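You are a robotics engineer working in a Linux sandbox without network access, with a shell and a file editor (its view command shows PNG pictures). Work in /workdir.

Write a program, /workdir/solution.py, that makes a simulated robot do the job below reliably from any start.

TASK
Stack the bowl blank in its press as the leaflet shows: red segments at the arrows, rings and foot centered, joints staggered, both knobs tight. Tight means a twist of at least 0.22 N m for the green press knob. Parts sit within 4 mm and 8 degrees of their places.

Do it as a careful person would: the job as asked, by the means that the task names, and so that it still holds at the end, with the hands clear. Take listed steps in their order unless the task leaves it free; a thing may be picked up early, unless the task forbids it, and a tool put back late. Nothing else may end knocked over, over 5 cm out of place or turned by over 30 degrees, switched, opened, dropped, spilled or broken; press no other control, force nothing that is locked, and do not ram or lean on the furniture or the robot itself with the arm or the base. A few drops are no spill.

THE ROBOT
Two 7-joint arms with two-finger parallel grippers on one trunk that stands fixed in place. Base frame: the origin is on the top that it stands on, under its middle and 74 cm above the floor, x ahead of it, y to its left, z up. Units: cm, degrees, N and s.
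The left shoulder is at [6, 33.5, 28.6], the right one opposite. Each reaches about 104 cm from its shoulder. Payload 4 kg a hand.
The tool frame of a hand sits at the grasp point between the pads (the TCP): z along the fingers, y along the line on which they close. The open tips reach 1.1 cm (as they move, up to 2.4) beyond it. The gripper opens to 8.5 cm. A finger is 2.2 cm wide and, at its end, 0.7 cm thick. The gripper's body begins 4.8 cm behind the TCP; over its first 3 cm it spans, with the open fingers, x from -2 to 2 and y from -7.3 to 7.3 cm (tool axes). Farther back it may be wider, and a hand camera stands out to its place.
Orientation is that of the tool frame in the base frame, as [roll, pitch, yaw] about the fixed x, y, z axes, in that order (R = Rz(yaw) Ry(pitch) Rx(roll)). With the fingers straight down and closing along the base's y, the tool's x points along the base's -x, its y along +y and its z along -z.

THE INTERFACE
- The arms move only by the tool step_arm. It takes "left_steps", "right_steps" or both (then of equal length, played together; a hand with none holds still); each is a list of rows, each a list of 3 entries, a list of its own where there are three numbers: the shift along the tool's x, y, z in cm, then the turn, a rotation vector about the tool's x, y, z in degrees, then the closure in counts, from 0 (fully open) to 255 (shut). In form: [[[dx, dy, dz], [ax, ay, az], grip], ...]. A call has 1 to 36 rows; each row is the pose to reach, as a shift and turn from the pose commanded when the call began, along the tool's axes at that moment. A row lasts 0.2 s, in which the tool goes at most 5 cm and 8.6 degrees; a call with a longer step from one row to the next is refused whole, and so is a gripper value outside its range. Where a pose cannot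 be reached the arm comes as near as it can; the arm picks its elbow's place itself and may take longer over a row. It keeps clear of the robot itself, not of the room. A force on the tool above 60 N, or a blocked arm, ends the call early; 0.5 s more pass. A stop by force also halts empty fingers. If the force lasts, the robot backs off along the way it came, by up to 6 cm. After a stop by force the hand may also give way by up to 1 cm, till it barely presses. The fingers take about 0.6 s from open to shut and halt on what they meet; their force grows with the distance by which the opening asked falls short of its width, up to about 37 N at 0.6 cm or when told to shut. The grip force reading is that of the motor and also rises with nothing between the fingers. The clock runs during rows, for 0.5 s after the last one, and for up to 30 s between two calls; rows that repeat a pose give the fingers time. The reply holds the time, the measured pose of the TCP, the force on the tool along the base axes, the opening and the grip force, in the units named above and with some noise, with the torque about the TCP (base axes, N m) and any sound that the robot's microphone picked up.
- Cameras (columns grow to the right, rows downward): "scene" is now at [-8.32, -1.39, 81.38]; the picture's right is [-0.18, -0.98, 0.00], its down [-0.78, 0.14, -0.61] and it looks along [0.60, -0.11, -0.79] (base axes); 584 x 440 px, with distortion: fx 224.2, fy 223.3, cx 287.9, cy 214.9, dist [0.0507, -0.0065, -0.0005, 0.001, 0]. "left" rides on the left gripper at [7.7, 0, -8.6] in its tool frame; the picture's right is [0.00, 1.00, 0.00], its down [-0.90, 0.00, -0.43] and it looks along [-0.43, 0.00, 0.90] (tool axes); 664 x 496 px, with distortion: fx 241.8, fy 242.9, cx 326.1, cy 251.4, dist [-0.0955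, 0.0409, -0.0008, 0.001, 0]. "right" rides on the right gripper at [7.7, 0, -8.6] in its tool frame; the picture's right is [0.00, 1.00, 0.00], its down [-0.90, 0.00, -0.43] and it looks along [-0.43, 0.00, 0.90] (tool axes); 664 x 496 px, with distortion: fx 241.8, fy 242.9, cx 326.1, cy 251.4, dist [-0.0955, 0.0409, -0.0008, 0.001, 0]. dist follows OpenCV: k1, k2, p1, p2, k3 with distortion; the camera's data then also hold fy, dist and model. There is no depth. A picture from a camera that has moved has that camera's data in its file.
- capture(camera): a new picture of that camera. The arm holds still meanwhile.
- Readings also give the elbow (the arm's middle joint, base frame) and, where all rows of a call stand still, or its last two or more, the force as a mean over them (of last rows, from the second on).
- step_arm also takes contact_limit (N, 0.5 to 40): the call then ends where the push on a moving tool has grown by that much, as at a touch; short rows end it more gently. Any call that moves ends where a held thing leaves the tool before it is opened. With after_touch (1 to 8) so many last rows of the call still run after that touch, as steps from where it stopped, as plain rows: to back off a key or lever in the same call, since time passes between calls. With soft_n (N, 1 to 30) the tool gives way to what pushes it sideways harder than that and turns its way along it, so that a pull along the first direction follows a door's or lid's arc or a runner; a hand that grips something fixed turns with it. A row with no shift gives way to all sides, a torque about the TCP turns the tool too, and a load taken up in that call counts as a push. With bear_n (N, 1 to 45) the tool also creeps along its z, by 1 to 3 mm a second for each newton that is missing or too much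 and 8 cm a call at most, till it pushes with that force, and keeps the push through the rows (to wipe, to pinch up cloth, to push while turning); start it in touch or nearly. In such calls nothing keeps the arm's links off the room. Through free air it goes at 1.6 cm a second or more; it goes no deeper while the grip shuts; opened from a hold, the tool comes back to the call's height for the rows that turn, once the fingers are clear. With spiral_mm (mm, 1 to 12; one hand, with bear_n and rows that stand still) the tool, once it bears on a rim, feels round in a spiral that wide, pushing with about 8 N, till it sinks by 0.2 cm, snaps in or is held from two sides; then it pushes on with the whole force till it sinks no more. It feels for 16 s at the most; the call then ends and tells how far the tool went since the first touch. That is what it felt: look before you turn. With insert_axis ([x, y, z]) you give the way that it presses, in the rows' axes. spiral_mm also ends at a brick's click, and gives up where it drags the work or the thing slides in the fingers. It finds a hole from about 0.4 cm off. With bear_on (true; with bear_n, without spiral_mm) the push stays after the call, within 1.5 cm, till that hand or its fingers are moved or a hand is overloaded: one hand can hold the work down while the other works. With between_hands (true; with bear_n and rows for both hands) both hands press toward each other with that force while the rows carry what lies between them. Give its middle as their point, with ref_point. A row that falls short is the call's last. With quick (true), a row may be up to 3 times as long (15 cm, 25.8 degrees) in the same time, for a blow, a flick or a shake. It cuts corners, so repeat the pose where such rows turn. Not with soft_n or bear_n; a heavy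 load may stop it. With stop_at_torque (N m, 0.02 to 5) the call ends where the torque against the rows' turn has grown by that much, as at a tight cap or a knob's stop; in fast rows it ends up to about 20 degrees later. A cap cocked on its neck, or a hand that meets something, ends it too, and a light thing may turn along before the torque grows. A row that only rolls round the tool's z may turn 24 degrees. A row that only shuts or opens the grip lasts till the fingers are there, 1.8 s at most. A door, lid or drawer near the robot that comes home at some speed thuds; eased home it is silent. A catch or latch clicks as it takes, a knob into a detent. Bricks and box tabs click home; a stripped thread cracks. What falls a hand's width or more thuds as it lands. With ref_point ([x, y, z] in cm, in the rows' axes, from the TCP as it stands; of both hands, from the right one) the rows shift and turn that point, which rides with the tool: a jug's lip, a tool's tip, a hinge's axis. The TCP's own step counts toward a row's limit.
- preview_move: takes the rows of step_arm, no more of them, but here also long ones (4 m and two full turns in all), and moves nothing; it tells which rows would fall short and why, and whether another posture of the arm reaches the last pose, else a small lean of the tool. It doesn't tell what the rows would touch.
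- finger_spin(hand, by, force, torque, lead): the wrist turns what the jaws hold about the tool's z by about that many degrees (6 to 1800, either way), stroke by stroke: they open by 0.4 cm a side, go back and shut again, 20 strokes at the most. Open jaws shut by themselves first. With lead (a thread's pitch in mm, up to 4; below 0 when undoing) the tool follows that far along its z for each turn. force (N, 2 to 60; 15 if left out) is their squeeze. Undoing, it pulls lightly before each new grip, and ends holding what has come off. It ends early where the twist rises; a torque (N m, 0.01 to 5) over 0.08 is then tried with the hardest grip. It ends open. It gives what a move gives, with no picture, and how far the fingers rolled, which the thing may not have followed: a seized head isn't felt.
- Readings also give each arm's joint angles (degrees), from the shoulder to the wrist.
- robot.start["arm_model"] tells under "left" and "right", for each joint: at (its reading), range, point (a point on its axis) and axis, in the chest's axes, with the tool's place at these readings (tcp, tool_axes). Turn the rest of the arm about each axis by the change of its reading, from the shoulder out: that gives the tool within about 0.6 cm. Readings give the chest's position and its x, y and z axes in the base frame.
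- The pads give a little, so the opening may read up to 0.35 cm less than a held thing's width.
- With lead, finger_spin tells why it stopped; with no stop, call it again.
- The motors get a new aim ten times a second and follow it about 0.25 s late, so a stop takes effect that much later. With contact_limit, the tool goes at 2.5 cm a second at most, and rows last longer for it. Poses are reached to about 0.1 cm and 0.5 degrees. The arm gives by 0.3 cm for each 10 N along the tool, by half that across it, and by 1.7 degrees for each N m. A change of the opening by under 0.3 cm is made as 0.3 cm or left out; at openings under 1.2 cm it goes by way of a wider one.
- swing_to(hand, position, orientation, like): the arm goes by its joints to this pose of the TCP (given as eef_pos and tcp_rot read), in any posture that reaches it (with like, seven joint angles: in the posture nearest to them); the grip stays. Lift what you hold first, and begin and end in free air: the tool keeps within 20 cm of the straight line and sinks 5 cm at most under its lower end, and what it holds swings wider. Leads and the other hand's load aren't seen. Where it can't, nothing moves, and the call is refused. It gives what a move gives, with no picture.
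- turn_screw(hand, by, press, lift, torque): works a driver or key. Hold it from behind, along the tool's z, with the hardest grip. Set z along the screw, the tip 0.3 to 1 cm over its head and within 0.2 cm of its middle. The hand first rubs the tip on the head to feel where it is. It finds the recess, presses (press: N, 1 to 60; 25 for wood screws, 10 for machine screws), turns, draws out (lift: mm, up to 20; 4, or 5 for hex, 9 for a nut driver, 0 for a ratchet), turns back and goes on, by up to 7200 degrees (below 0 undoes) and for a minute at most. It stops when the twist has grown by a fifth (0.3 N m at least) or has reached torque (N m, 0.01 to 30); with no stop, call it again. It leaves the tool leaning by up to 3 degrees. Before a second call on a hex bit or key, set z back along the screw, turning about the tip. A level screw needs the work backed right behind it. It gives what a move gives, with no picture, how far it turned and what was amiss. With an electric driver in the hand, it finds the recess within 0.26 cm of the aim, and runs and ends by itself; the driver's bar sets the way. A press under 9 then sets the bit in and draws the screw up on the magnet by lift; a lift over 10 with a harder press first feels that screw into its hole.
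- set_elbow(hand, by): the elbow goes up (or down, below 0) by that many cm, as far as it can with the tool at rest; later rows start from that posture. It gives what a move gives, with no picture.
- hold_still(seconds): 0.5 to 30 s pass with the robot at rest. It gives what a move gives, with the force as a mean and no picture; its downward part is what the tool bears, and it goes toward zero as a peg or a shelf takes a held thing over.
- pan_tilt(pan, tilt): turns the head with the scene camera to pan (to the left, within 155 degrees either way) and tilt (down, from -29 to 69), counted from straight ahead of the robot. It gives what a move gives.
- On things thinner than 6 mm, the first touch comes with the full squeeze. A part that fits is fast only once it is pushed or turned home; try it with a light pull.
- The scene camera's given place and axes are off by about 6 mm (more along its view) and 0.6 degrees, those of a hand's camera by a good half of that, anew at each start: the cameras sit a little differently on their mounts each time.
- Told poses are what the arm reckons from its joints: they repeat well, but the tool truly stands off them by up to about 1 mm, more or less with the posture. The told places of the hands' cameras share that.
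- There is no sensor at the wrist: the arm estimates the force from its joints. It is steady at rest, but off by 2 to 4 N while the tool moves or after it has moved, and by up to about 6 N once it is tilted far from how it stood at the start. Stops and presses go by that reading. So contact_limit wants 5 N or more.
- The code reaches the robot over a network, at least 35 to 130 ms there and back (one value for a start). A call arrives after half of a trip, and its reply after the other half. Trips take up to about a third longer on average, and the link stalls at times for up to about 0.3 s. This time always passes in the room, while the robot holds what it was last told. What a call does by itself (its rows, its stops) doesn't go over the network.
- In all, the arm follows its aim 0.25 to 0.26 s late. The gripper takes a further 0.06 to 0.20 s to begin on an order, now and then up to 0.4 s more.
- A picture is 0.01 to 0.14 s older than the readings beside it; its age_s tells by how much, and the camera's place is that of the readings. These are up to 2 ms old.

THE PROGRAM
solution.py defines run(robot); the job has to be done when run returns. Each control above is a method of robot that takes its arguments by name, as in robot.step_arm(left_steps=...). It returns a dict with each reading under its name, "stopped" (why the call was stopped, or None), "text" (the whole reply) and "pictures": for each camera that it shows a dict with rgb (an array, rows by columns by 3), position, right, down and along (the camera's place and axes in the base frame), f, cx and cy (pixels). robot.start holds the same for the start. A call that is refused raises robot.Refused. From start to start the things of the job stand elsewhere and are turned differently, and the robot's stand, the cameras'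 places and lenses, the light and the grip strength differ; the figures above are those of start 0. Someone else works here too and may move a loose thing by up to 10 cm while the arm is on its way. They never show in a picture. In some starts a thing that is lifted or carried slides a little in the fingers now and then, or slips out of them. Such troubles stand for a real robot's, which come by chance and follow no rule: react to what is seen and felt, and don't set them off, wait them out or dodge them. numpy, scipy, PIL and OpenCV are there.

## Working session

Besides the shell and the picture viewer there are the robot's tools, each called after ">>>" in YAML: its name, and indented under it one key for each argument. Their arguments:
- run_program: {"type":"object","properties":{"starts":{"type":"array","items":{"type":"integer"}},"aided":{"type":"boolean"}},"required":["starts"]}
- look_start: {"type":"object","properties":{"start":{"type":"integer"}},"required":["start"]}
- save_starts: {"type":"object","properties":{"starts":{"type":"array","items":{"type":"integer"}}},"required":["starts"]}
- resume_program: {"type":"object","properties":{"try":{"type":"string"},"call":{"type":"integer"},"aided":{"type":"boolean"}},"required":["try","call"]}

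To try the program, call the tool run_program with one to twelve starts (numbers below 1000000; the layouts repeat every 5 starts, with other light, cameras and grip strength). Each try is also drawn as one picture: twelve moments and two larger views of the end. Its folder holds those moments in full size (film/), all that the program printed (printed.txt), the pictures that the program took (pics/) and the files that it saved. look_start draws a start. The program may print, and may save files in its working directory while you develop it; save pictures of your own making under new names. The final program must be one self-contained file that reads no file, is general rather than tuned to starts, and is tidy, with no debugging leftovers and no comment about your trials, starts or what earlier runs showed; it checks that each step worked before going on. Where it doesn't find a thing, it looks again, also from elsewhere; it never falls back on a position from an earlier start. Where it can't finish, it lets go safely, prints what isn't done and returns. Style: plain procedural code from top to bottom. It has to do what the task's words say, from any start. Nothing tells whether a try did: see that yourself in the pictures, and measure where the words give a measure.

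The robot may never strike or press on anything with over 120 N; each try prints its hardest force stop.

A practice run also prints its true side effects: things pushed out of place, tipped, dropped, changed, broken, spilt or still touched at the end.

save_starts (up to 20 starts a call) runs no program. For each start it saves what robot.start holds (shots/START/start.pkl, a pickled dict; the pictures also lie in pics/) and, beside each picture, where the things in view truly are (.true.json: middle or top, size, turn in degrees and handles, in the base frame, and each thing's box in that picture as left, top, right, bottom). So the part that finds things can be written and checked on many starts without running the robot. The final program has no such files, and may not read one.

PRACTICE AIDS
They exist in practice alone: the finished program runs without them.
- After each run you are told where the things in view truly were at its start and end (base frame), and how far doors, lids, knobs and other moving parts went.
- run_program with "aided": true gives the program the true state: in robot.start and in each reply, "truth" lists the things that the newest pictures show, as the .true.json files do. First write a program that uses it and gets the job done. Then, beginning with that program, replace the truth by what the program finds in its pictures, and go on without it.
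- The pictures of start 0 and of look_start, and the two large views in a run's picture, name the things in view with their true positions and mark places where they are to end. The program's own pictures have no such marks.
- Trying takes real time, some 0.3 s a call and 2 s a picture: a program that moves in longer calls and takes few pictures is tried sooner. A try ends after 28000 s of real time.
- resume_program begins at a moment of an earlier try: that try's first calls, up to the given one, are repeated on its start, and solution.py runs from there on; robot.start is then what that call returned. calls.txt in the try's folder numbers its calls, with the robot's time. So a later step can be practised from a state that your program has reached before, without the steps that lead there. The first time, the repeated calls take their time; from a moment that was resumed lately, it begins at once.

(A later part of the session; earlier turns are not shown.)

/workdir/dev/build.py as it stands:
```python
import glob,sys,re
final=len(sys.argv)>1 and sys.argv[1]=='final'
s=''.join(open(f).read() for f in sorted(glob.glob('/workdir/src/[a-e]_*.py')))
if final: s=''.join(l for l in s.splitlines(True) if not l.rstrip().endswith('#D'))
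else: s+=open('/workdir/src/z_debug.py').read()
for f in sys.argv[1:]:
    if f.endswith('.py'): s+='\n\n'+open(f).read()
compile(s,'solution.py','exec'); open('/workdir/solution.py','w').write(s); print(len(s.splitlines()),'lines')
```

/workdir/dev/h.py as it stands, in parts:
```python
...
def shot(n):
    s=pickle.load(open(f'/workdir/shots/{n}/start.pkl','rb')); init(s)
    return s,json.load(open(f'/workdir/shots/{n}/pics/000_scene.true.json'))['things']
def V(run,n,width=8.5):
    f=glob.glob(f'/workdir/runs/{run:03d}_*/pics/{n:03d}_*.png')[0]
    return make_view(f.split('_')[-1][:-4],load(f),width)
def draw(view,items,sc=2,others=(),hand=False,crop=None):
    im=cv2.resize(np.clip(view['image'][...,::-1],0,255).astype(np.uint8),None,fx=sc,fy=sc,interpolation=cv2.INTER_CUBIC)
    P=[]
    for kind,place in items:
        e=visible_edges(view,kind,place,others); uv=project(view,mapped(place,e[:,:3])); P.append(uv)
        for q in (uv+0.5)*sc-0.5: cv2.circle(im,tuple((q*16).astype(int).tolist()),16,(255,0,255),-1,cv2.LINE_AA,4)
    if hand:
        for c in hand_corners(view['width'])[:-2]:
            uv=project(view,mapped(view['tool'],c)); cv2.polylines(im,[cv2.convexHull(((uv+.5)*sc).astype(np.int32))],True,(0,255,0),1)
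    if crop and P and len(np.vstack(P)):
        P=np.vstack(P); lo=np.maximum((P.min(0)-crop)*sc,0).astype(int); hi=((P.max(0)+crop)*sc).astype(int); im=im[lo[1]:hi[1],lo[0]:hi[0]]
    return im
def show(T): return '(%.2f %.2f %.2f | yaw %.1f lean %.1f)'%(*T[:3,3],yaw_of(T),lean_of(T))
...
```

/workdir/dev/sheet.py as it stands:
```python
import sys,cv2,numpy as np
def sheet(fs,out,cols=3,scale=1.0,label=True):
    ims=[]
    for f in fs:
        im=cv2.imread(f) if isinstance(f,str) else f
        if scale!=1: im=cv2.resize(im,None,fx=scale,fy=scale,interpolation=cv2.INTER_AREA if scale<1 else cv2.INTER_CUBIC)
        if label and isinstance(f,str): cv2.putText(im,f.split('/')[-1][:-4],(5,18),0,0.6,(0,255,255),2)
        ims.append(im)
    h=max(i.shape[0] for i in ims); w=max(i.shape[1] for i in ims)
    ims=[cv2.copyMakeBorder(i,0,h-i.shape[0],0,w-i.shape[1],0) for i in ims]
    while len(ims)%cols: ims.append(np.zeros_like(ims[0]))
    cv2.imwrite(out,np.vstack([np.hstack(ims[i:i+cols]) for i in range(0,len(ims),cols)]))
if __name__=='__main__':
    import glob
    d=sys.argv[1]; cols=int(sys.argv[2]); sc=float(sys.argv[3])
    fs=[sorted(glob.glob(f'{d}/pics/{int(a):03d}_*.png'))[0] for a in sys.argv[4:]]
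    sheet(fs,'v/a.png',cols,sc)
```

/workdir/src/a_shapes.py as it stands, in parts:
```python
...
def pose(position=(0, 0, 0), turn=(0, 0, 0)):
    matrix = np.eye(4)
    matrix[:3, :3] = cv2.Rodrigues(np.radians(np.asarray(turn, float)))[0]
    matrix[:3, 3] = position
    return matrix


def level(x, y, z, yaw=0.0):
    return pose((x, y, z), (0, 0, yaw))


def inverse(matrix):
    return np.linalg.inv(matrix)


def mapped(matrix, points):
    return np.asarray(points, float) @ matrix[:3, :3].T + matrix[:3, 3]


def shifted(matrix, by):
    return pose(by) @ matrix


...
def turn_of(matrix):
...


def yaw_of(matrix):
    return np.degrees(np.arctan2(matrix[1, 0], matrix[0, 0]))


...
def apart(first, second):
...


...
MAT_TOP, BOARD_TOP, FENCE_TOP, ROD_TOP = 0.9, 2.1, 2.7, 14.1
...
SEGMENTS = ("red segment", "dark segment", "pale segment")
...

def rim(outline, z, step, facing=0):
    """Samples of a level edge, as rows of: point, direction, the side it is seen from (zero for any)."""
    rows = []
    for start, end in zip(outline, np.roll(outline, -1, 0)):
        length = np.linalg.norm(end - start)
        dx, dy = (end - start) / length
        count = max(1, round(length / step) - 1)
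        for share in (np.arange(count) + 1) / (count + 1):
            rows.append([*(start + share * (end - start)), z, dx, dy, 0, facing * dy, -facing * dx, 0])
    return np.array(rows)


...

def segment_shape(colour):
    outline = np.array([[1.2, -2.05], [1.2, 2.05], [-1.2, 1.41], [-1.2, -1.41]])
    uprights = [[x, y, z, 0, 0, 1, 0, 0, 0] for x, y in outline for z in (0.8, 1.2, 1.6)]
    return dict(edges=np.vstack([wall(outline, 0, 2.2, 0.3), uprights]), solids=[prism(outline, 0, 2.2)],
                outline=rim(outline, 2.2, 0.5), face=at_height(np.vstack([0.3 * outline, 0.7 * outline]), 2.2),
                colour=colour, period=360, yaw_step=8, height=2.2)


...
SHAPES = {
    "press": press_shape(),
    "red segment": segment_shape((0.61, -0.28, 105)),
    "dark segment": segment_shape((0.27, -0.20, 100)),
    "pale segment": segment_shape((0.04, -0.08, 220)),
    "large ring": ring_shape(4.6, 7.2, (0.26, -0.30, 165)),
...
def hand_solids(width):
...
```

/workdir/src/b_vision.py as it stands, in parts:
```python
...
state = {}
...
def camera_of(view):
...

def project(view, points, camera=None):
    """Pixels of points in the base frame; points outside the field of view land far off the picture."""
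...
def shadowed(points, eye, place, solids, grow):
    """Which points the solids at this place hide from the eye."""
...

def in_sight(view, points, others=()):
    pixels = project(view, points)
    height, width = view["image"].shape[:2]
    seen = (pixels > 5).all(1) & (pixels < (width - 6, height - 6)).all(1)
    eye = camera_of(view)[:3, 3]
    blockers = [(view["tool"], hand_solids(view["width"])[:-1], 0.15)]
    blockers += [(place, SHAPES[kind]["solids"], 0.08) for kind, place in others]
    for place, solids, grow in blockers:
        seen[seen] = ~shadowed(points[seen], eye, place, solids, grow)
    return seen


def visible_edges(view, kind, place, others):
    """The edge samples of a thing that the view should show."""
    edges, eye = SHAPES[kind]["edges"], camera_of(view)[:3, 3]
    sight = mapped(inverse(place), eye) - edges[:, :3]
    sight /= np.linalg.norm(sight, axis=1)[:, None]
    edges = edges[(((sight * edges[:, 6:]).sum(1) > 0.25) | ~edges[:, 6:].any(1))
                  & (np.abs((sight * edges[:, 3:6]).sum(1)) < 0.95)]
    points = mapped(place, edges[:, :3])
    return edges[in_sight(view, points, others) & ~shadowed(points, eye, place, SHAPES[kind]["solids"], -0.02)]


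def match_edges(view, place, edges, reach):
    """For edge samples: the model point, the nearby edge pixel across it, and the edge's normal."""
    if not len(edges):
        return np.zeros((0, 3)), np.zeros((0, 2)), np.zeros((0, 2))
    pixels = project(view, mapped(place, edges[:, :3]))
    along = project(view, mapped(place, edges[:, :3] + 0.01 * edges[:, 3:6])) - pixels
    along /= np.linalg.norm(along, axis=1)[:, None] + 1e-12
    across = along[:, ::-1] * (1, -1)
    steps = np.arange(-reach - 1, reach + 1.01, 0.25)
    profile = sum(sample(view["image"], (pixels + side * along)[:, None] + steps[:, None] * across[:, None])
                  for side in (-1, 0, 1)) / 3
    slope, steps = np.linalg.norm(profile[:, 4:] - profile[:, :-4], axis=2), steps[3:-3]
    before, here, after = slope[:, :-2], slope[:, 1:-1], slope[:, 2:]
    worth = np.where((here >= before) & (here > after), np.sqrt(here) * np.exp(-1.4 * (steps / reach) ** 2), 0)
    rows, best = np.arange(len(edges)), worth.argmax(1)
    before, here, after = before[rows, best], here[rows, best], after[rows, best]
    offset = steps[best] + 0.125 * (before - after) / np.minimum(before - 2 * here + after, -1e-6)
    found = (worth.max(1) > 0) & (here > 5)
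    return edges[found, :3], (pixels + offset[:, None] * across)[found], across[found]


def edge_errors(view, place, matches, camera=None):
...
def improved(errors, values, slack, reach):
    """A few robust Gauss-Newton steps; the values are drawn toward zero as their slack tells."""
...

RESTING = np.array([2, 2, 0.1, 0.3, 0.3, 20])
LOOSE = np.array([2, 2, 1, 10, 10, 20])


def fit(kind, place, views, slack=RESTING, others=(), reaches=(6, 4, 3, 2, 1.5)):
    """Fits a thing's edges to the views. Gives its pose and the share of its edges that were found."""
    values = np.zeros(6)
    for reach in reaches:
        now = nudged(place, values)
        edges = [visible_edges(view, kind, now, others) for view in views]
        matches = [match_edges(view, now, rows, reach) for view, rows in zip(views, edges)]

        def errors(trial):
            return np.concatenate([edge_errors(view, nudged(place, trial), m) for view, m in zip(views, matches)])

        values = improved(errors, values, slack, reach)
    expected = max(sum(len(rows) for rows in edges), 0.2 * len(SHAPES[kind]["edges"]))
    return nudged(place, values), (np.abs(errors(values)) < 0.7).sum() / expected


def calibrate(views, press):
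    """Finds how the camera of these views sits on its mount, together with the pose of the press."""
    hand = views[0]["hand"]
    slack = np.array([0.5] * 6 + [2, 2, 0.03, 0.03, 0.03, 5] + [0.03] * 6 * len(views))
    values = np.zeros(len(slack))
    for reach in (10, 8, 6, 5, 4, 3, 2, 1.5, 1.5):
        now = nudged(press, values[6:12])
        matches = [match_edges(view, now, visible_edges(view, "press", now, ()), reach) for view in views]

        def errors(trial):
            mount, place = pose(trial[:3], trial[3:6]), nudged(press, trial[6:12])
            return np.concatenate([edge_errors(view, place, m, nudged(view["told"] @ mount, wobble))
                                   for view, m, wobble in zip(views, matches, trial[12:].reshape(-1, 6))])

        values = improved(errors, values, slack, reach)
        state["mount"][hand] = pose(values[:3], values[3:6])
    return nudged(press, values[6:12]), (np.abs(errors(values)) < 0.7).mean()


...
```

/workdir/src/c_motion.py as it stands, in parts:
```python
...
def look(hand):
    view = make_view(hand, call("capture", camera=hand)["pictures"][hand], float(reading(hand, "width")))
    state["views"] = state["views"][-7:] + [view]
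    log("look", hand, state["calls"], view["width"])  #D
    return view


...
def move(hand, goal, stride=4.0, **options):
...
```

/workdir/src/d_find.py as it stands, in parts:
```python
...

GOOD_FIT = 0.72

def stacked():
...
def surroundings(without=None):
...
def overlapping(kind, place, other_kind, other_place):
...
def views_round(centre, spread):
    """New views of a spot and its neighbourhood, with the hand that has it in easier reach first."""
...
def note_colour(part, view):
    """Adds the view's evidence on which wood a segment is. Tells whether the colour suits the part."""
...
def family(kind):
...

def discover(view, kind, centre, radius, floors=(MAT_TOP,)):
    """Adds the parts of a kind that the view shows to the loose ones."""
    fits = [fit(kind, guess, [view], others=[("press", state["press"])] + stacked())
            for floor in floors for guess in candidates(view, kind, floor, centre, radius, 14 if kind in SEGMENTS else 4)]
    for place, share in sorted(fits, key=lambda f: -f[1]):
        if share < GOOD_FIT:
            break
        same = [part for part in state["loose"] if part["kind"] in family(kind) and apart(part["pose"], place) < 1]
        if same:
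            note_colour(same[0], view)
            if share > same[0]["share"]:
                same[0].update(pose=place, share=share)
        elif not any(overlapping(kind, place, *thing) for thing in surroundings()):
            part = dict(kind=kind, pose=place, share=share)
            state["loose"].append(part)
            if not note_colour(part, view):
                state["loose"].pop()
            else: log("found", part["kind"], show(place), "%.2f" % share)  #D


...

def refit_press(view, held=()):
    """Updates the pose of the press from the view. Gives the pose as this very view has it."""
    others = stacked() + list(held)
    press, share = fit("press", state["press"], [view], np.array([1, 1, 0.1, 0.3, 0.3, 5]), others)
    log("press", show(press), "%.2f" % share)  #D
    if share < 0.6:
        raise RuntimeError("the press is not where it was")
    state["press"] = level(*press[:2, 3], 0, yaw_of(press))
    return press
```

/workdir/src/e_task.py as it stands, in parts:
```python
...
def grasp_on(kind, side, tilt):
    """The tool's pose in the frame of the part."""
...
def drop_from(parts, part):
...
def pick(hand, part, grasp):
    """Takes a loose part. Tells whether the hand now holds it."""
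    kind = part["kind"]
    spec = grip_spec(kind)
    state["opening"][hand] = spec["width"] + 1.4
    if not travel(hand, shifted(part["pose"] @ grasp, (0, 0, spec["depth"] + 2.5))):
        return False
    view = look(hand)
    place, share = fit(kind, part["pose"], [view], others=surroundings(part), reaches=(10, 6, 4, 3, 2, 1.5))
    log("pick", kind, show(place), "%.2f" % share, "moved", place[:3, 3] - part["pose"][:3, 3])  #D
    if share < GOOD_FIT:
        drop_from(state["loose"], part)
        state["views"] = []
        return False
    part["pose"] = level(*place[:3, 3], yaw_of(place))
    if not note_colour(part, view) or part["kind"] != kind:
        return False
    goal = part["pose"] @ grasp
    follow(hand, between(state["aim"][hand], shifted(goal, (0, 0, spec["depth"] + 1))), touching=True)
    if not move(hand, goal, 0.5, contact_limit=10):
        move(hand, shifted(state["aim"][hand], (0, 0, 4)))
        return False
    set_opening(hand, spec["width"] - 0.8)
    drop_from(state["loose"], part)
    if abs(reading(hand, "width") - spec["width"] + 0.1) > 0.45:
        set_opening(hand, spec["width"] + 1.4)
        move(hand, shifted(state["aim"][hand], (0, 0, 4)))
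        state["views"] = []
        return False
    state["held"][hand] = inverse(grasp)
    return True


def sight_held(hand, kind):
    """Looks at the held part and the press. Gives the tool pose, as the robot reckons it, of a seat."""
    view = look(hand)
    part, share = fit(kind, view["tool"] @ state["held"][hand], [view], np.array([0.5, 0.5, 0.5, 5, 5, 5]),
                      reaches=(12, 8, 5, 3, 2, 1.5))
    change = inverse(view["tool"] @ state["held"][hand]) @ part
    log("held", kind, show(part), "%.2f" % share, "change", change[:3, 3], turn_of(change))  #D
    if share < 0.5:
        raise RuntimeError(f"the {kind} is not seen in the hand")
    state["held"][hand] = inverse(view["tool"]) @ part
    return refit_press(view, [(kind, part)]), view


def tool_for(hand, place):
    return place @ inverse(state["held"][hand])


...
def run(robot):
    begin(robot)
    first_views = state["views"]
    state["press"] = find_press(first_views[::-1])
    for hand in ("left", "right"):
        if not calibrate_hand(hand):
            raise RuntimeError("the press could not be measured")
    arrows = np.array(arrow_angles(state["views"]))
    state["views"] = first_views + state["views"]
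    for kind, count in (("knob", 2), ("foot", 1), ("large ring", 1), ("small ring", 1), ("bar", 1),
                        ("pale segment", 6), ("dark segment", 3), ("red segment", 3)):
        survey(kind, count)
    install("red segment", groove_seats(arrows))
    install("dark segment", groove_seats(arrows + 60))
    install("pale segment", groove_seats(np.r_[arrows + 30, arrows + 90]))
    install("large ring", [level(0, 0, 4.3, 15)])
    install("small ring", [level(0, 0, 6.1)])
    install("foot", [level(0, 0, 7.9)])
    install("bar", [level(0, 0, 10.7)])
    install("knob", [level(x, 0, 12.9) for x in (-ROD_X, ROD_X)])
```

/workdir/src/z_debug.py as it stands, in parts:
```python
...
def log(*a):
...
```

```bash
cd /workdir; python3 dev/sheet.py runs/007_start0 2 1.4 34 40 42 13
```

```text
(no output)
```

View /workdir/v/a.png

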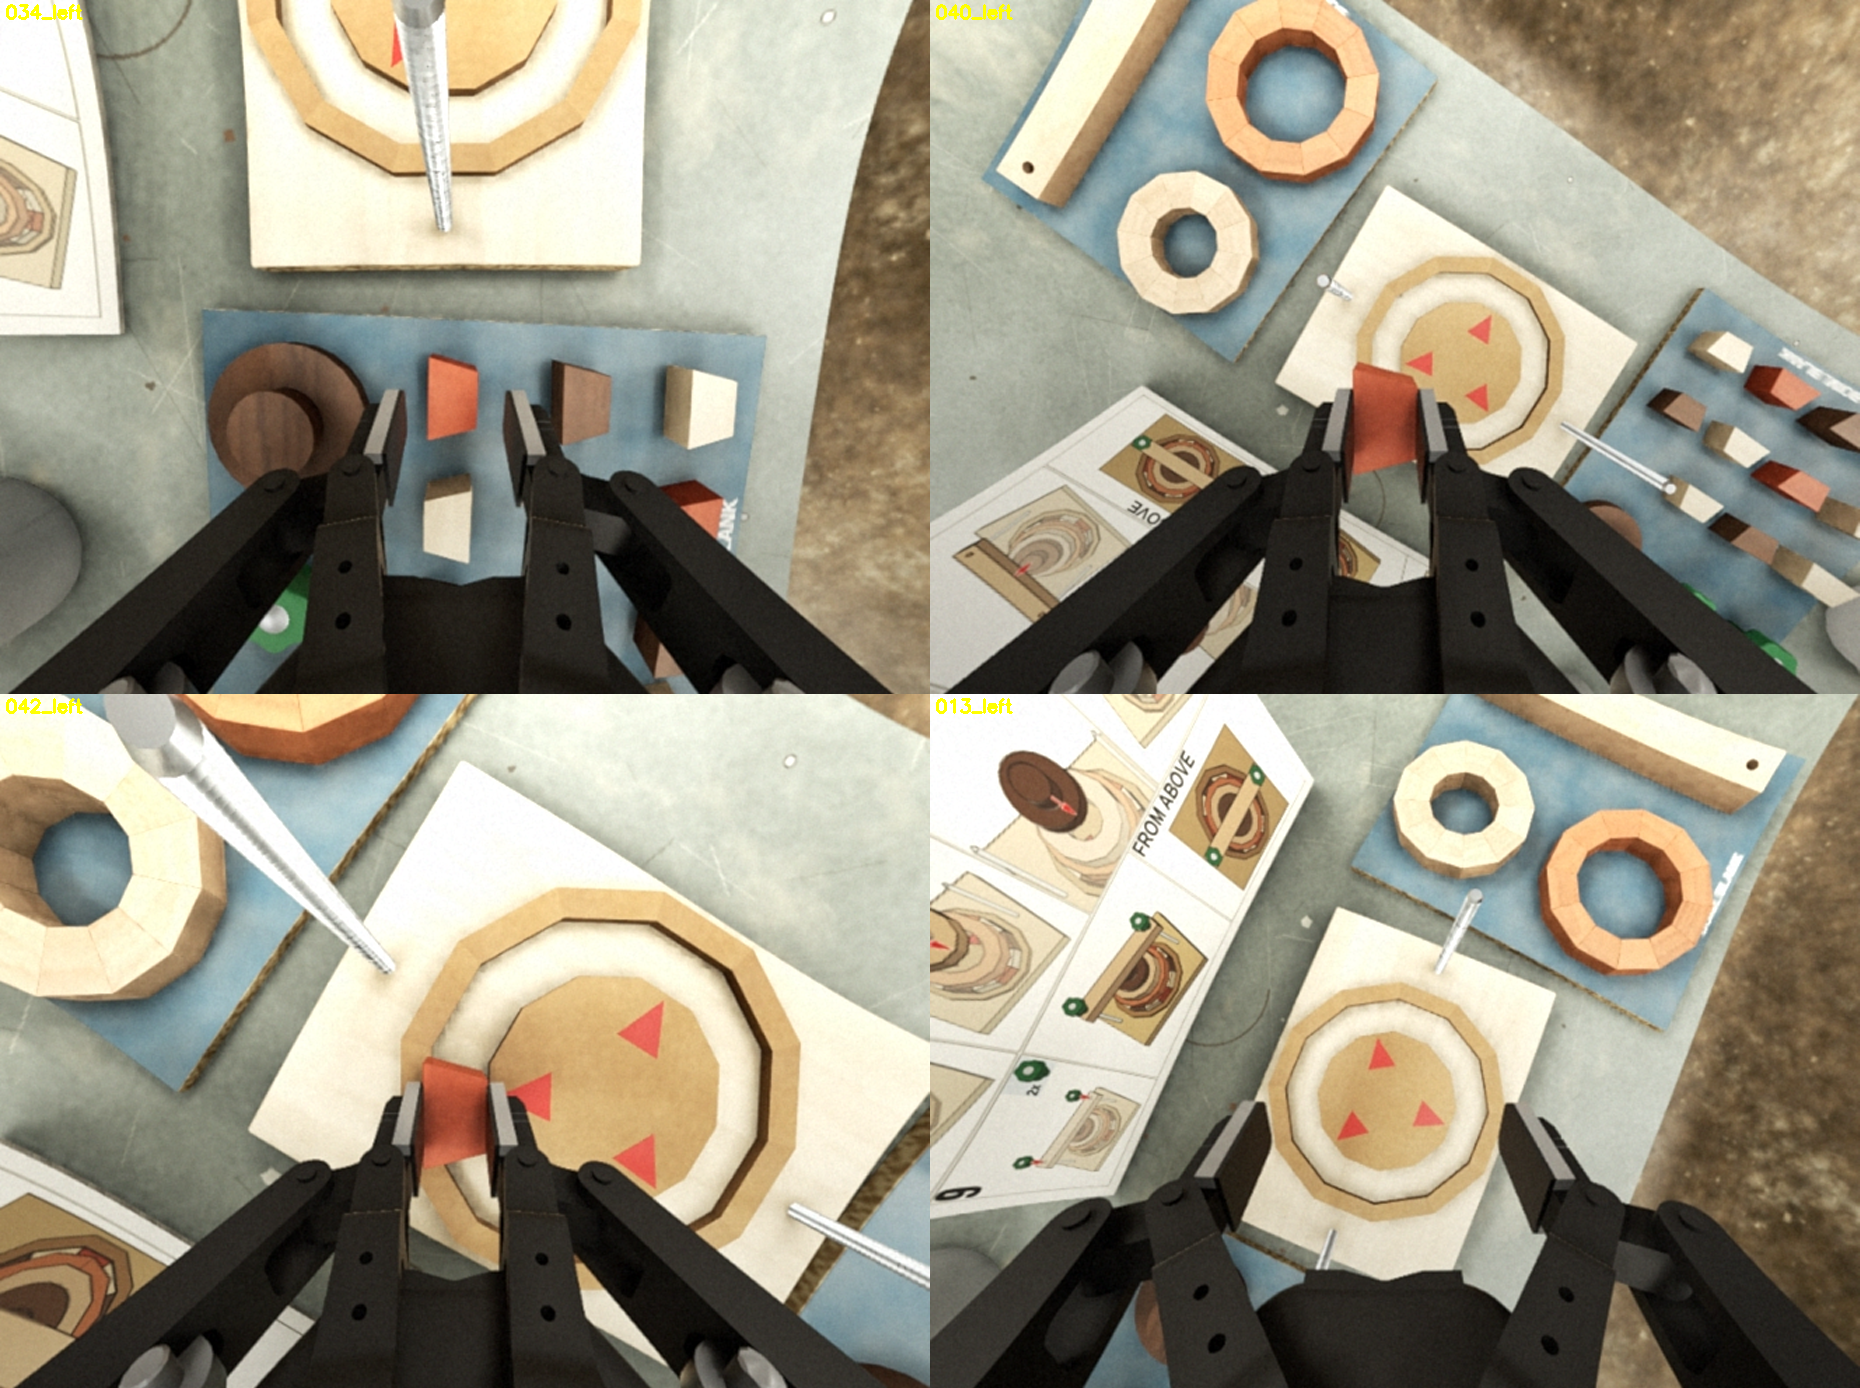

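```bash
cd /workdir; cat > dev/t4.py <<'E'
from h import *
s,T=shot(0)
state['mount']['left']=pose([.06,.06,-.27],[.01,.13,-.29])
ims=[]
for n in (40,42):
    v=V(7,n,2.4); k='red segment'; nom=v['tool']@inverse(grasp_on(k,-90,20))
    ims.append(draw(v,[(k,nom)],7,crop=20,hand=True))
    p,q=fit(k,nom,[v],np.array([.5,.5,.5,5,5,5]),reaches=(12,8,5,3,2,1.5)); c=inverse(nom)@p; print(q,c[:3,3],turn_of(c))
    ims.append(draw(v,[(k,p)],7,crop=20))
    p,q=fit(k,nom,[v],np.array([.5,.5,.5,5,5,5]),reaches=(3,2,1.5)); c=inverse(nom)@p; print(q,c[:3,3],turn_of(c))
    ims.append(draw(v,[(k,p)],7,crop=20))
sheet(ims,'../v/a.png',3)
E
cd dev; python3 t4.py
```

```text
0.9473684210526315 [-0.13 -0.17  0.66] [ 3.66 -0.47 -0.14]
0.9756097560975608 [-0.06  0.06  0.01] [-0.16 -0.3  -0.12]
0.8888888888888888 [-0.16 -0.15  0.6 ] [ 3.31 -0.15  0.03]
0.9756097560975608 [-0.11  0.04  0.02] [-0.06 -0.41 -0.01]
```

View /workdir/v/a.png

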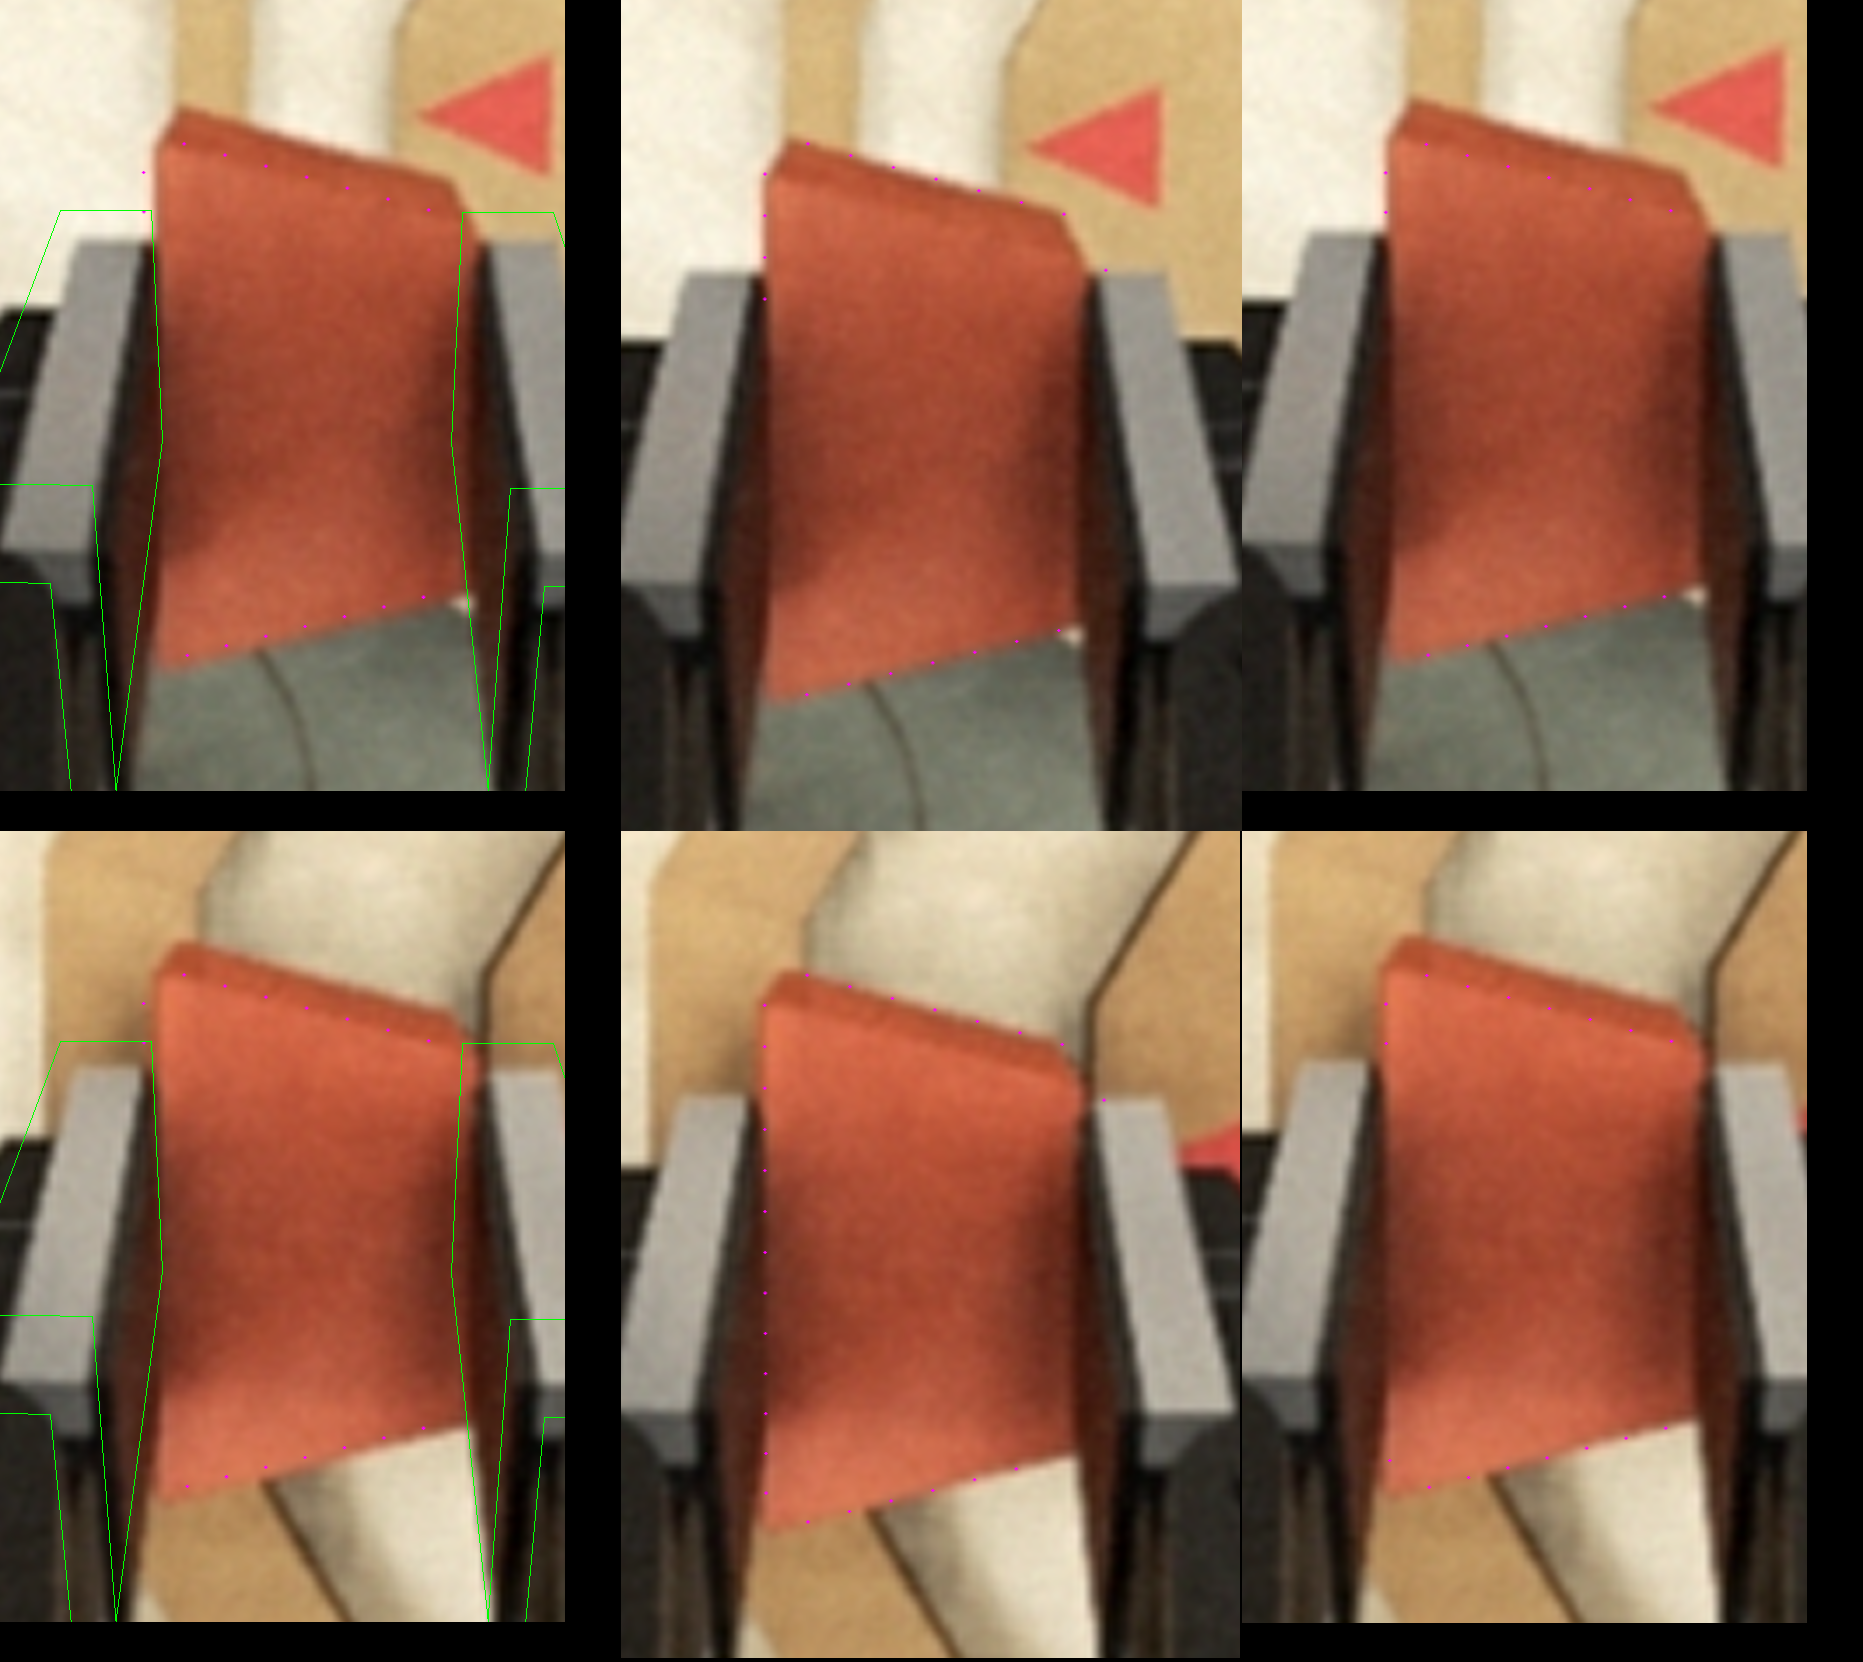

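```bash
cd /workdir; python3 - <<'E'
import re
s=open('src/a_shapes.py').read()
old=s[s.index('def rim('):s.index('def segment_shape')]
new='''def rim(outline, z, step, facing=0, rise=0):
    """Samples of a level edge, as rows of: point, direction, its wall's normal, the rise to that wall's other edge."""
    rows = []
    for start, end in zip(outline, np.roll(outline, -1, 0)):
        length = np.linalg.norm(end - start)
        dx, dy = (end - start) / length
        count = max(1, round(length / step) - 1)
        for share in (np.arange(count) + 1) / (count + 1):
            rows.append([*(start + share * (end - start)), z, dx, dy, 0, facing * dy, -facing * dx, 0, rise])
    return np.array(rows)


def wall(outline, low, high, step, facing=1):
    return np.vstack([rim(outline, high, step, facing, low - high), rim(outline, low, step, facing, high - low)])


'''
s=s.replace(old,new)
s=s.replace('uprights = [[x, y, z, 0, 0, 1, 0, 0, 0] for x, y in outline for z in (0.8, 1.2, 1.6)]','uprights = [[x, y, z, 0, 0, 1, 0, 0, 0, 0] for x, y in outline for z in (0.7, 1.1, 1.5)]')
s=s.replace('wall(outline, 0, 2.2, 0.3), uprights','wall(outline, 0, 2.2, 0.24), uprights')
open('src/a_shapes.py','w').write(s)

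s=open('src/b_vision.py').read()
old=s[s.index('def in_sight'):s.index('def match_edges')]
new='''def in_sight(view, points, others=(), held=False):
    """Which points are in the picture and hidden neither by the hand nor by the other things."""
    pixels = project(view, points)
    height, width = view["image"].shape[:2]
    seen = (pixels > 5).all(1) & (pixels < (width - 6, height - 6)).all(1)
    eye, hand = camera_of(view)[:3, 3], hand_solids(view["width"])
    blockers = [(view["tool"], hand[:2], -0.15 if held else 0.15), (view["tool"], hand[2:-1], 0.0 if held else 0.15)]
    blockers += [(place, SHAPES[kind]["solids"], 0.08) for kind, place in others]
    for place, solids, grow in blockers:
        seen[seen] = ~shadowed(points[seen], eye, place, solids, grow)
    return seen


def visible_edges(view, kind, place, others=(), held=False):
    """The edge samples of a thing that the view should show. A wall seen very flat shows only its lower edge."""
    edges, eye = SHAPES[kind]["edges"], camera_of(view)[:3, 3]
    sight = mapped(inverse(place), eye) - edges[:, :3]
    distance = np.linalg.norm(sight, axis=1)
    facing = (sight * edges[:, 6:9]).sum(1) / distance
    wall_pixels = facing * np.abs(edges[:, 9] * sight[:, 2]) / distance ** 2 * view["lens"][0]
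    shown = np.where(edges[:, 9] > 0, facing > 0, (wall_pixels <= 0) | (wall_pixels > 2))
    edges = edges[shown & (np.abs((sight * edges[:, 3:6]).sum(1)) < 0.93 * distance)]
    points = mapped(place, edges[:, :3])
    return edges[in_sight(view, points, others, held) & ~shadowed(points, eye, place, SHAPES[kind]["solids"], -0.02)]


'''
s=s.replace(old,new)
old=s[s.index('RESTING ='):s.index('def calibrate')]
new='''RESTING = np.array([2, 2, 0.1, 0.3, 0.3, 20])
NEAR, FAR = (3, 2, 1.5), (6, 4, 3, 2, 1.5)


def fit(kind, place, views, slack=RESTING, others=(), reaches=FAR, held=False):
    """Fits a thing's edges to the views. Gives its pose and the share of its edges that were found.

    The slack tells how far it may shift along and turn about its own axes.
    """
    def moved(change):
        return place @ pose(change[:3], change[3:])

    values = np.zeros(6)
    for reach in reaches:
        edges = [visible_edges(view, kind, moved(values), others, held) for view in views]
        matches = [match_edges(view, moved(values), rows, reach) for view, rows in zip(views, edges)]

        def errors(trial):
            return np.concatenate([edge_errors(view, moved(trial), m) for view, m in zip(views, matches)])

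        values = improved(errors, values, slack, reach)
    expected = max(sum(len(rows) for rows in edges), 0.2 * len(SHAPES[kind]["edges"]))
    return moved(values), (np.abs(errors(values)) < 0.7).sum() / expected


def support(view, kind, place, others=()):
    """The share of a thing's edges that the view shows at this place, or None if it shows too few to tell."""
    edges = visible_edges(view, kind, place, others)
    if len(edges) < 0.3 * len(SHAPES[kind]["edges"]):
        return None
    return (np.abs(edge_errors(view, place, match_edges(view, place, edges, 2))) < 1).sum() / len(edges)


'''
s=s.replace(old,new)
s=s.replace('visible_edges(view, "press", now, ())','visible_edges(view, "press", now)')
open('src/b_vision.py','w').write(s)

s=open('src/d_find.py').read()
old=s[s.index('def discover'):s.index('def refit_press')]
new='''def discover(view, kind, floors=(MAT_TOP,)):
    """Adds the parts of a kind that the view shows, and another view bears out, to the loose ones."""
    fixed = [("press", state["press"])] + stacked()
    guesses = [guess for floor in floors
               for guess in candidates(view, kind, floor, spot_in(view), 40, 14 if kind in SEGMENTS else 4)]
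    fits = [fit(kind, guess, [view], others=fixed, reaches=NEAR) for guess in guesses
            if not any(overlapping(kind, guess, *thing) for thing in surroundings())]
    for place, share in sorted(fits, key=lambda f: -f[1]):
        if share < GOOD_FIT or any(overlapping(kind, place, *thing) for thing in surroundings()):
            continue
        witnesses = [other for other in state["views"] if support(other, kind, place, fixed) is not None]
        place, share = fit(kind, place, witnesses or [view], others=fixed, reaches=NEAR)
        eyes = np.array([camera_of(other)[:3, 3] for other in witnesses if (support(other, kind, place, fixed) or 0) > 0.7])
        if share > 0.6 and len(eyes) > 1 and np.linalg.norm(np.ptp(eyes, axis=0)) > 4:
            part = dict(kind=kind, pose=level(*place[:3, 3], yaw_of(place)))
            if np.mean([note_colour(part, other) for other in witnesses]) >= 0.5:
                state["loose"].append(part)
                log("found", part["kind"], show(place), "%.2f" % share, len(eyes), len(witnesses))  #D


def loose(kind):
    return [part for part in state["loose"] if part["kind"] == kind]


def survey(kind, wanted, near=None):
    """Looks for parts of a kind until enough are known: in the latest views, then from other places."""
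    for view in state["views"][::-1]:
        if len(loose(kind)) < wanted:
            discover(view, kind)
    if len(loose(kind)) >= wanted:
        return
    known = [part["pose"][:3, 3] for part in state["loose"] if part["kind"] in family(kind)]
    centre = near if near is not None else np.mean(known, 0) if known else state["press"][:3, 3]
    for view in views_round(centre, 14):
        discover(view, kind, (MAT_TOP, 0))
        if len(loose(kind)) >= wanted:
            return


'''
s=s.replace(old,new)
open('src/d_find.py','w').write(s)

s=open('src/e_task.py').read()
old=s[s.index('def sight_held'):s.index('def tool_for')]
new='''def fit_held(view, kind, expected):
    """The pose of the held part in the view. It can only have slid along the pads or turned between them."""
    closing = np.abs((inverse(expected) @ view["tool"])[:3, 1]) > 0.7
    slack = np.r_[np.where(closing, 0.15, 0.3), np.where(closing, 3, 0.7)]
    part, share = fit(kind, expected, [view], slack, reaches=NEAR, held=True)
    if share < 0.8:
        in_tool = inverse(view["tool"]) @ expected
        slides = [view["tool"] @ pose((x, 0, z), (0, turn, 0)) @ in_tool
                  for x in (-0.5, -0.25, 0, 0.25, 0.5) for z in (0, 0.4, 0.8) for turn in (-10, 0, 10)]
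        other = max((fit(kind, slide, [view], slack, reaches=FAR, held=True) for slide in slides), key=lambda f: f[1])
        log("slide search", share, other[1])  #D
        if other[1] > share + 0.05:
            return other
    return part, share


def sight_held(hand, kind):
    """Looks at the held part and at the press. Gives the pose of the press as that view has it."""
    view = look(hand)
    part, share = fit_held(view, kind, view["tool"] @ state["held"][hand])
    change = inverse(view["tool"] @ state["held"][hand]) @ part  #D
    log("held", kind, show(part), "%.2f" % share, "change", change[:3, 3], turn_of(change))  #D
    if share < 0.5:
        raise RuntimeError(f"the {kind} is not seen in the hand")
    state["held"][hand] = inverse(view["tool"]) @ part
    return refit_press(view, [(kind, part)]), view


'''
s=s.replace(old,new)
s=s.replace('reaches=(10, 6, 4, 3, 2, 1.5))\n    log("pick"','reaches=FAR)\n    log("pick"')
s=s.replace('''    drop_from(state["loose"], part)
    if abs(reading''','''    drop_from(state["loose"], part)
    state["views"] = []
    if abs(reading''')
s=s.replace('''        move(hand, shifted(state["aim"][hand], (0, 0, 4)))
        state["views"] = []
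        return False
    state["held"]''','''        move(hand, shifted(state["aim"][hand], (0, 0, 4)))
        return False
    state["held"]''')
open('src/e_task.py','w').write(s)
s=open('src/c_motion.py').read()
s=s.replace('state["views"][-7:]','state["views"][-9:]')
open('src/c_motion.py','w').write(s)
s=open('dev/h.py').read()
s=s.replace("def draw(view,items,sc=2,others=(),hand=False,crop=None):","def log(*a): print(*a)\ndef draw(view,items,sc=2,others=(),hand=False,crop=None,held=False):").replace("visible_edges(view,kind,place,others)","visible_edges(view,kind,place,others,held)").replace(",16,(255,0,255)",",int(12+3*sc),(255,0,255) if kind!='red segment' else (255,255,0)")
open('dev/h.py','w').write(s)
E
cat > dev/t4.py <<'E'
from h import *
s,T=shot(0)
state['mount']['left']=pose([.06,.06,-.27],[.01,.13,-.29])
for n in (40,42):
    v=V(7,n,2.4); k='red segment'; nom=v['tool']@inverse(grasp_on(k,-90,20))
    for d in ((0,0,0),(0,.3,0),(0,-.2,.5),(0,0,.3)):
        p,q=fit_held(v,k,nom@pose(d)); c=inverse(nom)@p; print(q,c[:3,3],turn_of(c))
    print(show(fit('press',level(41,3.65,0,47.8),[v],np.array([1,1,.1,.3,.3,5]),[(k,p)])[0]))
for hand,ns in (('left',(5,8,10,13)),('right',(18,20,23,27))):
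    state['mount'][hand]=np.eye(4); p,q=calibrate([V(7,n) for n in ns],level(41,3.65,0,47.8)); m=state['mount'][hand]; print(show(p),q,m[:3,3],turn_of(m))
    state['tint'][hand]=np.array([-.03,-.02,.1])
state.update(press=p,stack=[],loose=[],views=[V(7,n) for n in (5,8,10,13,18,20,23,27)])
for kind, count in (("knob", 2), ("foot", 1), ("large ring", 1), ("small ring", 1), ("bar", 1),("pale segment", 6), ("dark segment", 3), ("red segment", 3)):
    t0=time.time()
    for view in state["views"][::-1]:
        if len(loose(kind)) < count+1: discover(view, kind)
    print(kind,time.time()-t0)
E
cd dev; python3 t4.py
```

```text
slide search 0.7407407407407407 0.8888888888888888
0.8888888888888888 [-0.06  0.51 -0.37] [ 9.57 -0.02 -0.07]
slide search 0.6296296296296297 0.9074074074074074
0.9074074074074074 [-0.06  0.29 -0.21] [ 5.17  0.04 -0.01]
slide search 0.7037037037037037 0.8888888888888888
0.8888888888888888 [-0.06  0.51 -0.37] [ 9.86 -0.02 -0.09]
slide search 0.7592592592592593 0.8888888888888888
0.8888888888888888 [-0.06  0.53 -0.41] [ 9.76 -0.03 -0.07]
(41.00 3.65 -0.02 | yaw 47.8 lean 0.0)
0.8148148148148148 [-0.01  0.06  0.13] [ 1.27 -0.04  0.03]
slide search 0.7777777777777778 1.0
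1.0 [-0.06  0.5  -0.42] [ 8.59 -0.02  0.05]
slide search 0.7222222222222222 1.0
1.0 [-0.07  0.49 -0.36] [ 9.12 -0.03  0.05]
0.8703703703703703 [-0.    0.04  0.18] [ 1.27 -0.07  0.17]
(40.96 3.60 0.02 | yaw 47.8 lean 0.1)
(41.00 3.64 -0.02 | yaw 47.8 lean 0.0) 0.9785495403472931 [ 0.07  0.02 -0.28] [-0.05  0.12 -0.3 ]
(41.03 3.69 -0.02 | yaw 47.9 lean 0.0) 0.979296066252588 [ 0.15  0.16 -0.61] [ 0.22  0.07 -0.18]
found knob (13.13 -13.71 0.88 | yaw 44.7 lean 0.1) 0.73 3 3
knob 4.0463151931762695
found foot (20.04 -6.81 0.89 | yaw 0.6 lean 0.2) 0.92 5 5
foot 4.381798267364502
found large ring (66.98 13.31 0.86 | yaw 11.6 lean 0.2) 0.87 6 6
large ring 4.892273426055908
found small ring (56.26 25.39 0.85 | yaw -8.4 lean 0.3) 0.91 6 6
small ring 4.723818778991699
bar 12.279905557632446
found pale segment (27.75 -20.96 0.92 | yaw -46.4 lean 0.2) 0.92 5 5
found pale segment (23.06 -16.30 0.93 | yaw -43.6 lean 0.2) 0.86 3 3
found pale segment (37.13 -20.95 0.86 | yaw 138.6 lean 0.3) 0.92 4 4
found pale segment (22.86 -35.23 0.88 | yaw -42.1 lean 0.1) 0.81 2 2
found pale segment (13.54 -25.75 0.98 | yaw -48.7 lean 0.2) 0.70 2 2
pale segment 5.216488361358643
found dark segment (32.45 -16.31 0.79 | yaw 138.8 lean 0.1) 0.93 6 6
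found red segment (22.99 -25.74 0.89 | yaw 136.8 lean 0.1) 0.84 3 3
found dark segment (18.30 -21.07 0.91 | yaw 139.3 lean 0.0) 0.67 2 2
found red segment (32.41 -25.67 0.91 | yaw -46.7 lean 0.1) 0.88 3 3
found dark segment (27.64 -30.46 0.90 | yaw 131.3 lean 0.1) 0.85 3 3
found dark segment (16.29 9.58 0.86 | yaw 123.5 lean 0.1) 0.61 3 4
dark segment 4.471736907958984
found red segment (27.77 -11.57 0.87 | yaw 135.9 lean 0.1) 0.86 3 3
red segment 5.076894760131836
```

```bash
cd /workdir; python3 - <<'E'
s=open('src/b_vision.py').read()
s=s.replace('def in_sight(view, points, others=(), held=False):','def in_sight(view, points, others=()):')
s=s.replace('''    eye, hand = camera_of(view)[:3, 3], hand_solids(view["width"])
    blockers = [(view["tool"], hand[:2], -0.15 if held else 0.15), (view["tool"], hand[2:-1], 0.0 if held else 0.15)]
''','''    eye = camera_of(view)[:3, 3]
    blockers = [(view["tool"], hand_solids(view["width"])[:-1], 0.15)]
''')
s=s.replace('others=(), held=False):','others=()):').replace('in_sight(view, points, others, held)','in_sight(view, points, others)')
s=s.replace('reaches=FAR, held=False):','reaches=FAR):').replace('moved(values), others, held)','moved(values), others)')
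s=s[:s.index('def support')]+s[s.index('def calibrate'):]
open('src/b_vision.py','w').write(s)

s=open('src/d_find.py').read()
old=s[s.index('        witnesses = [other'):s.index('def loose(')]
new='''        witnesses = [other for other in state["views"] if well_seen(other, kind, place, fixed)]
        checks = [fit(kind, place, [other], np.array([0.2, 0.2, 0.1, 0.3, 0.3, 2]), fixed, NEAR) for other in witnesses]
        agreeing = [(other, at) for other, (at, share) in zip(witnesses, checks) if share > GOOD_FIT]
        eyes = np.array([camera_of(other)[:3, 3] for other, _ in agreeing])
        if len(agreeing) >= max(2, 0.5 * len(witnesses)) and np.linalg.norm(np.ptp(eyes, axis=0)) > 4:
            _, place = min(agreeing, key=lambda pair: apart(camera_of(pair[0]), place))
            part = dict(kind=kind, pose=level(*place[:3, 3], yaw_of(place)))
            if np.mean([note_colour(part, other) for other, _ in agreeing]) >= 0.5:
                state["loose"].append(part)
                log("found", part["kind"], show(place), np.array([c[1] for c in checks]))  #D


def well_seen(view, kind, place, others):
    return in_sight(view, mapped(place, SHAPES[kind]["outline"][:, :3]), others).mean() > 0.6


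'''
s=s.replace(old,new)
open('src/d_find.py','w').write(s)
s=open('src/e_task.py').read()
old=s[s.index('    slack = np.r_[np.where(closing'):s.index('def sight_held')]
new='''    slack = np.r_[np.where(closing, 0.15, 0.2), np.where(closing, 1.5, 0.7)]
    return fit(kind, expected, [view], slack, reaches=NEAR)


'''
s=s.replace(old,new)
open('src/e_task.py','w').write(s)
s=open('dev/h.py').read()
s=s.replace("others,held)","others)")
open('dev/h.py','w').write(s)
E
cd dev; python3 t4.py; cd ..; python3 dev/build.py
```

```text
0.9310344827586207 [-0.06  0.07 -0.  ] [ 0.09 -0.07 -0.04]
0.2857142857142857 [-0.05  0.28 -0.02] [-1.04  0.03 -0.07]
0.8387096774193549 [-0.12 -0.16  0.49] [ 0.45 -0.14  0.08]
0.8666666666666667 [-0.02  0.04  0.11] [ 0.29 -0.06 -0.14]
(41.00 3.65 -0.02 | yaw 47.8 lean 0.0)
1.0 [-0.09  0.09 -0.02] [ 1.01 -0.17 -0.03]
0.6428571428571429 [ 0.05  0.37 -0.03] [0.44 0.   0.02]
0.6666666666666666 [-0.12 -0.25  0.69] [ 1.17 -0.11 -0.01]
0.9333333333333333 [0.02 0.03 0.21] [ 1.1  -0.1   0.11]
(40.96 3.60 0.02 | yaw 47.8 lean 0.1)
(41.00 3.64 -0.02 | yaw 47.8 lean 0.0) 0.9785495403472931 [ 0.07  0.02 -0.28] [-0.05  0.12 -0.3 ]
(41.03 3.69 -0.02 | yaw 47.9 lean 0.0) 0.979296066252588 [ 0.15  0.16 -0.61] [ 0.22  0.07 -0.18]
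found knob (13.11 -13.65 0.93 | yaw 44.9 lean 0.1) [0.93 0.92]
found knob (7.57 -19.20 0.93 | yaw 45.5 lean 0.1) [0.8  0.81]
knob 3.246246576309204
found foot (20.03 -6.82 0.88 | yaw 1.9 lean 0.1) [0.96 0.94 0.95 0.89 0.97]
foot 3.391369104385376
found large ring (66.96 13.39 0.98 | yaw 11.6 lean 0.4) [0.95 0.98 0.96 0.98 0.98 0.97]
large ring 3.562035322189331
found small ring (56.22 25.27 0.94 | yaw -8.4 lean 0.1) [0.97 0.97 0.96 0.98]
small ring 3.699857473373413
bar 11.897650957107544
found pale segment (27.70 -20.96 0.95 | yaw -46.6 lean 0.1) [0.95 0.97 0.9  0.96]
found pale segment (23.08 -16.30 0.94 | yaw -43.8 lean 0.2) [0.98 0.95 0.95]
found pale segment (37.13 -20.91 0.91 | yaw 138.8 lean 0.1) [0.94 0.99 0.89 0.95]
pale segment 5.489518404006958
found dark segment (32.50 -16.25 0.86 | yaw 138.8 lean 0.1) [0.97 1.   0.98 0.96 0.97]
found red segment (22.90 -25.78 0.89 | yaw 135.7 lean 0.1) [0.97 1.   0.98]
found dark segment (18.21 -21.07 0.90 | yaw 139.1 lean 0.1) [1.   0.92]
found red segment (32.33 -25.74 0.86 | yaw -46.7 lean 0.1) [0.99 0.98 0.99]
found dark segment (27.59 -30.48 0.88 | yaw 131.8 lean 0.1) [1.   0.86]
found dark segment (16.27 9.58 0.89 | yaw 124.5 lean 0.0) [0.77 0.74 0.46 0.73]
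dark segment 4.160963296890259
found red segment (27.79 -11.56 0.88 | yaw 136.4 lean 0.1) [1.   0.96 0.91]
red segment 4.1339592933654785
1054 lines
```

```bash
cd /workdir; python3 - <<'E'
s=open('src/d_find.py').read()
s=s.replace('GOOD_FIT = 0.72','GOOD_FIT = 0.78')
open('src/d_find.py','w').write(s)
s=open('src/e_task.py').read()
s=s.replace('''        survey(kind, count)
''','''        for view in state["views"][::-1]:
            if len(loose(kind)) < count:
                discover(view, kind)
''')
open('src/e_task.py','w').write(s)
E
python3 dev/build.py
```

```text
1056 lines
```

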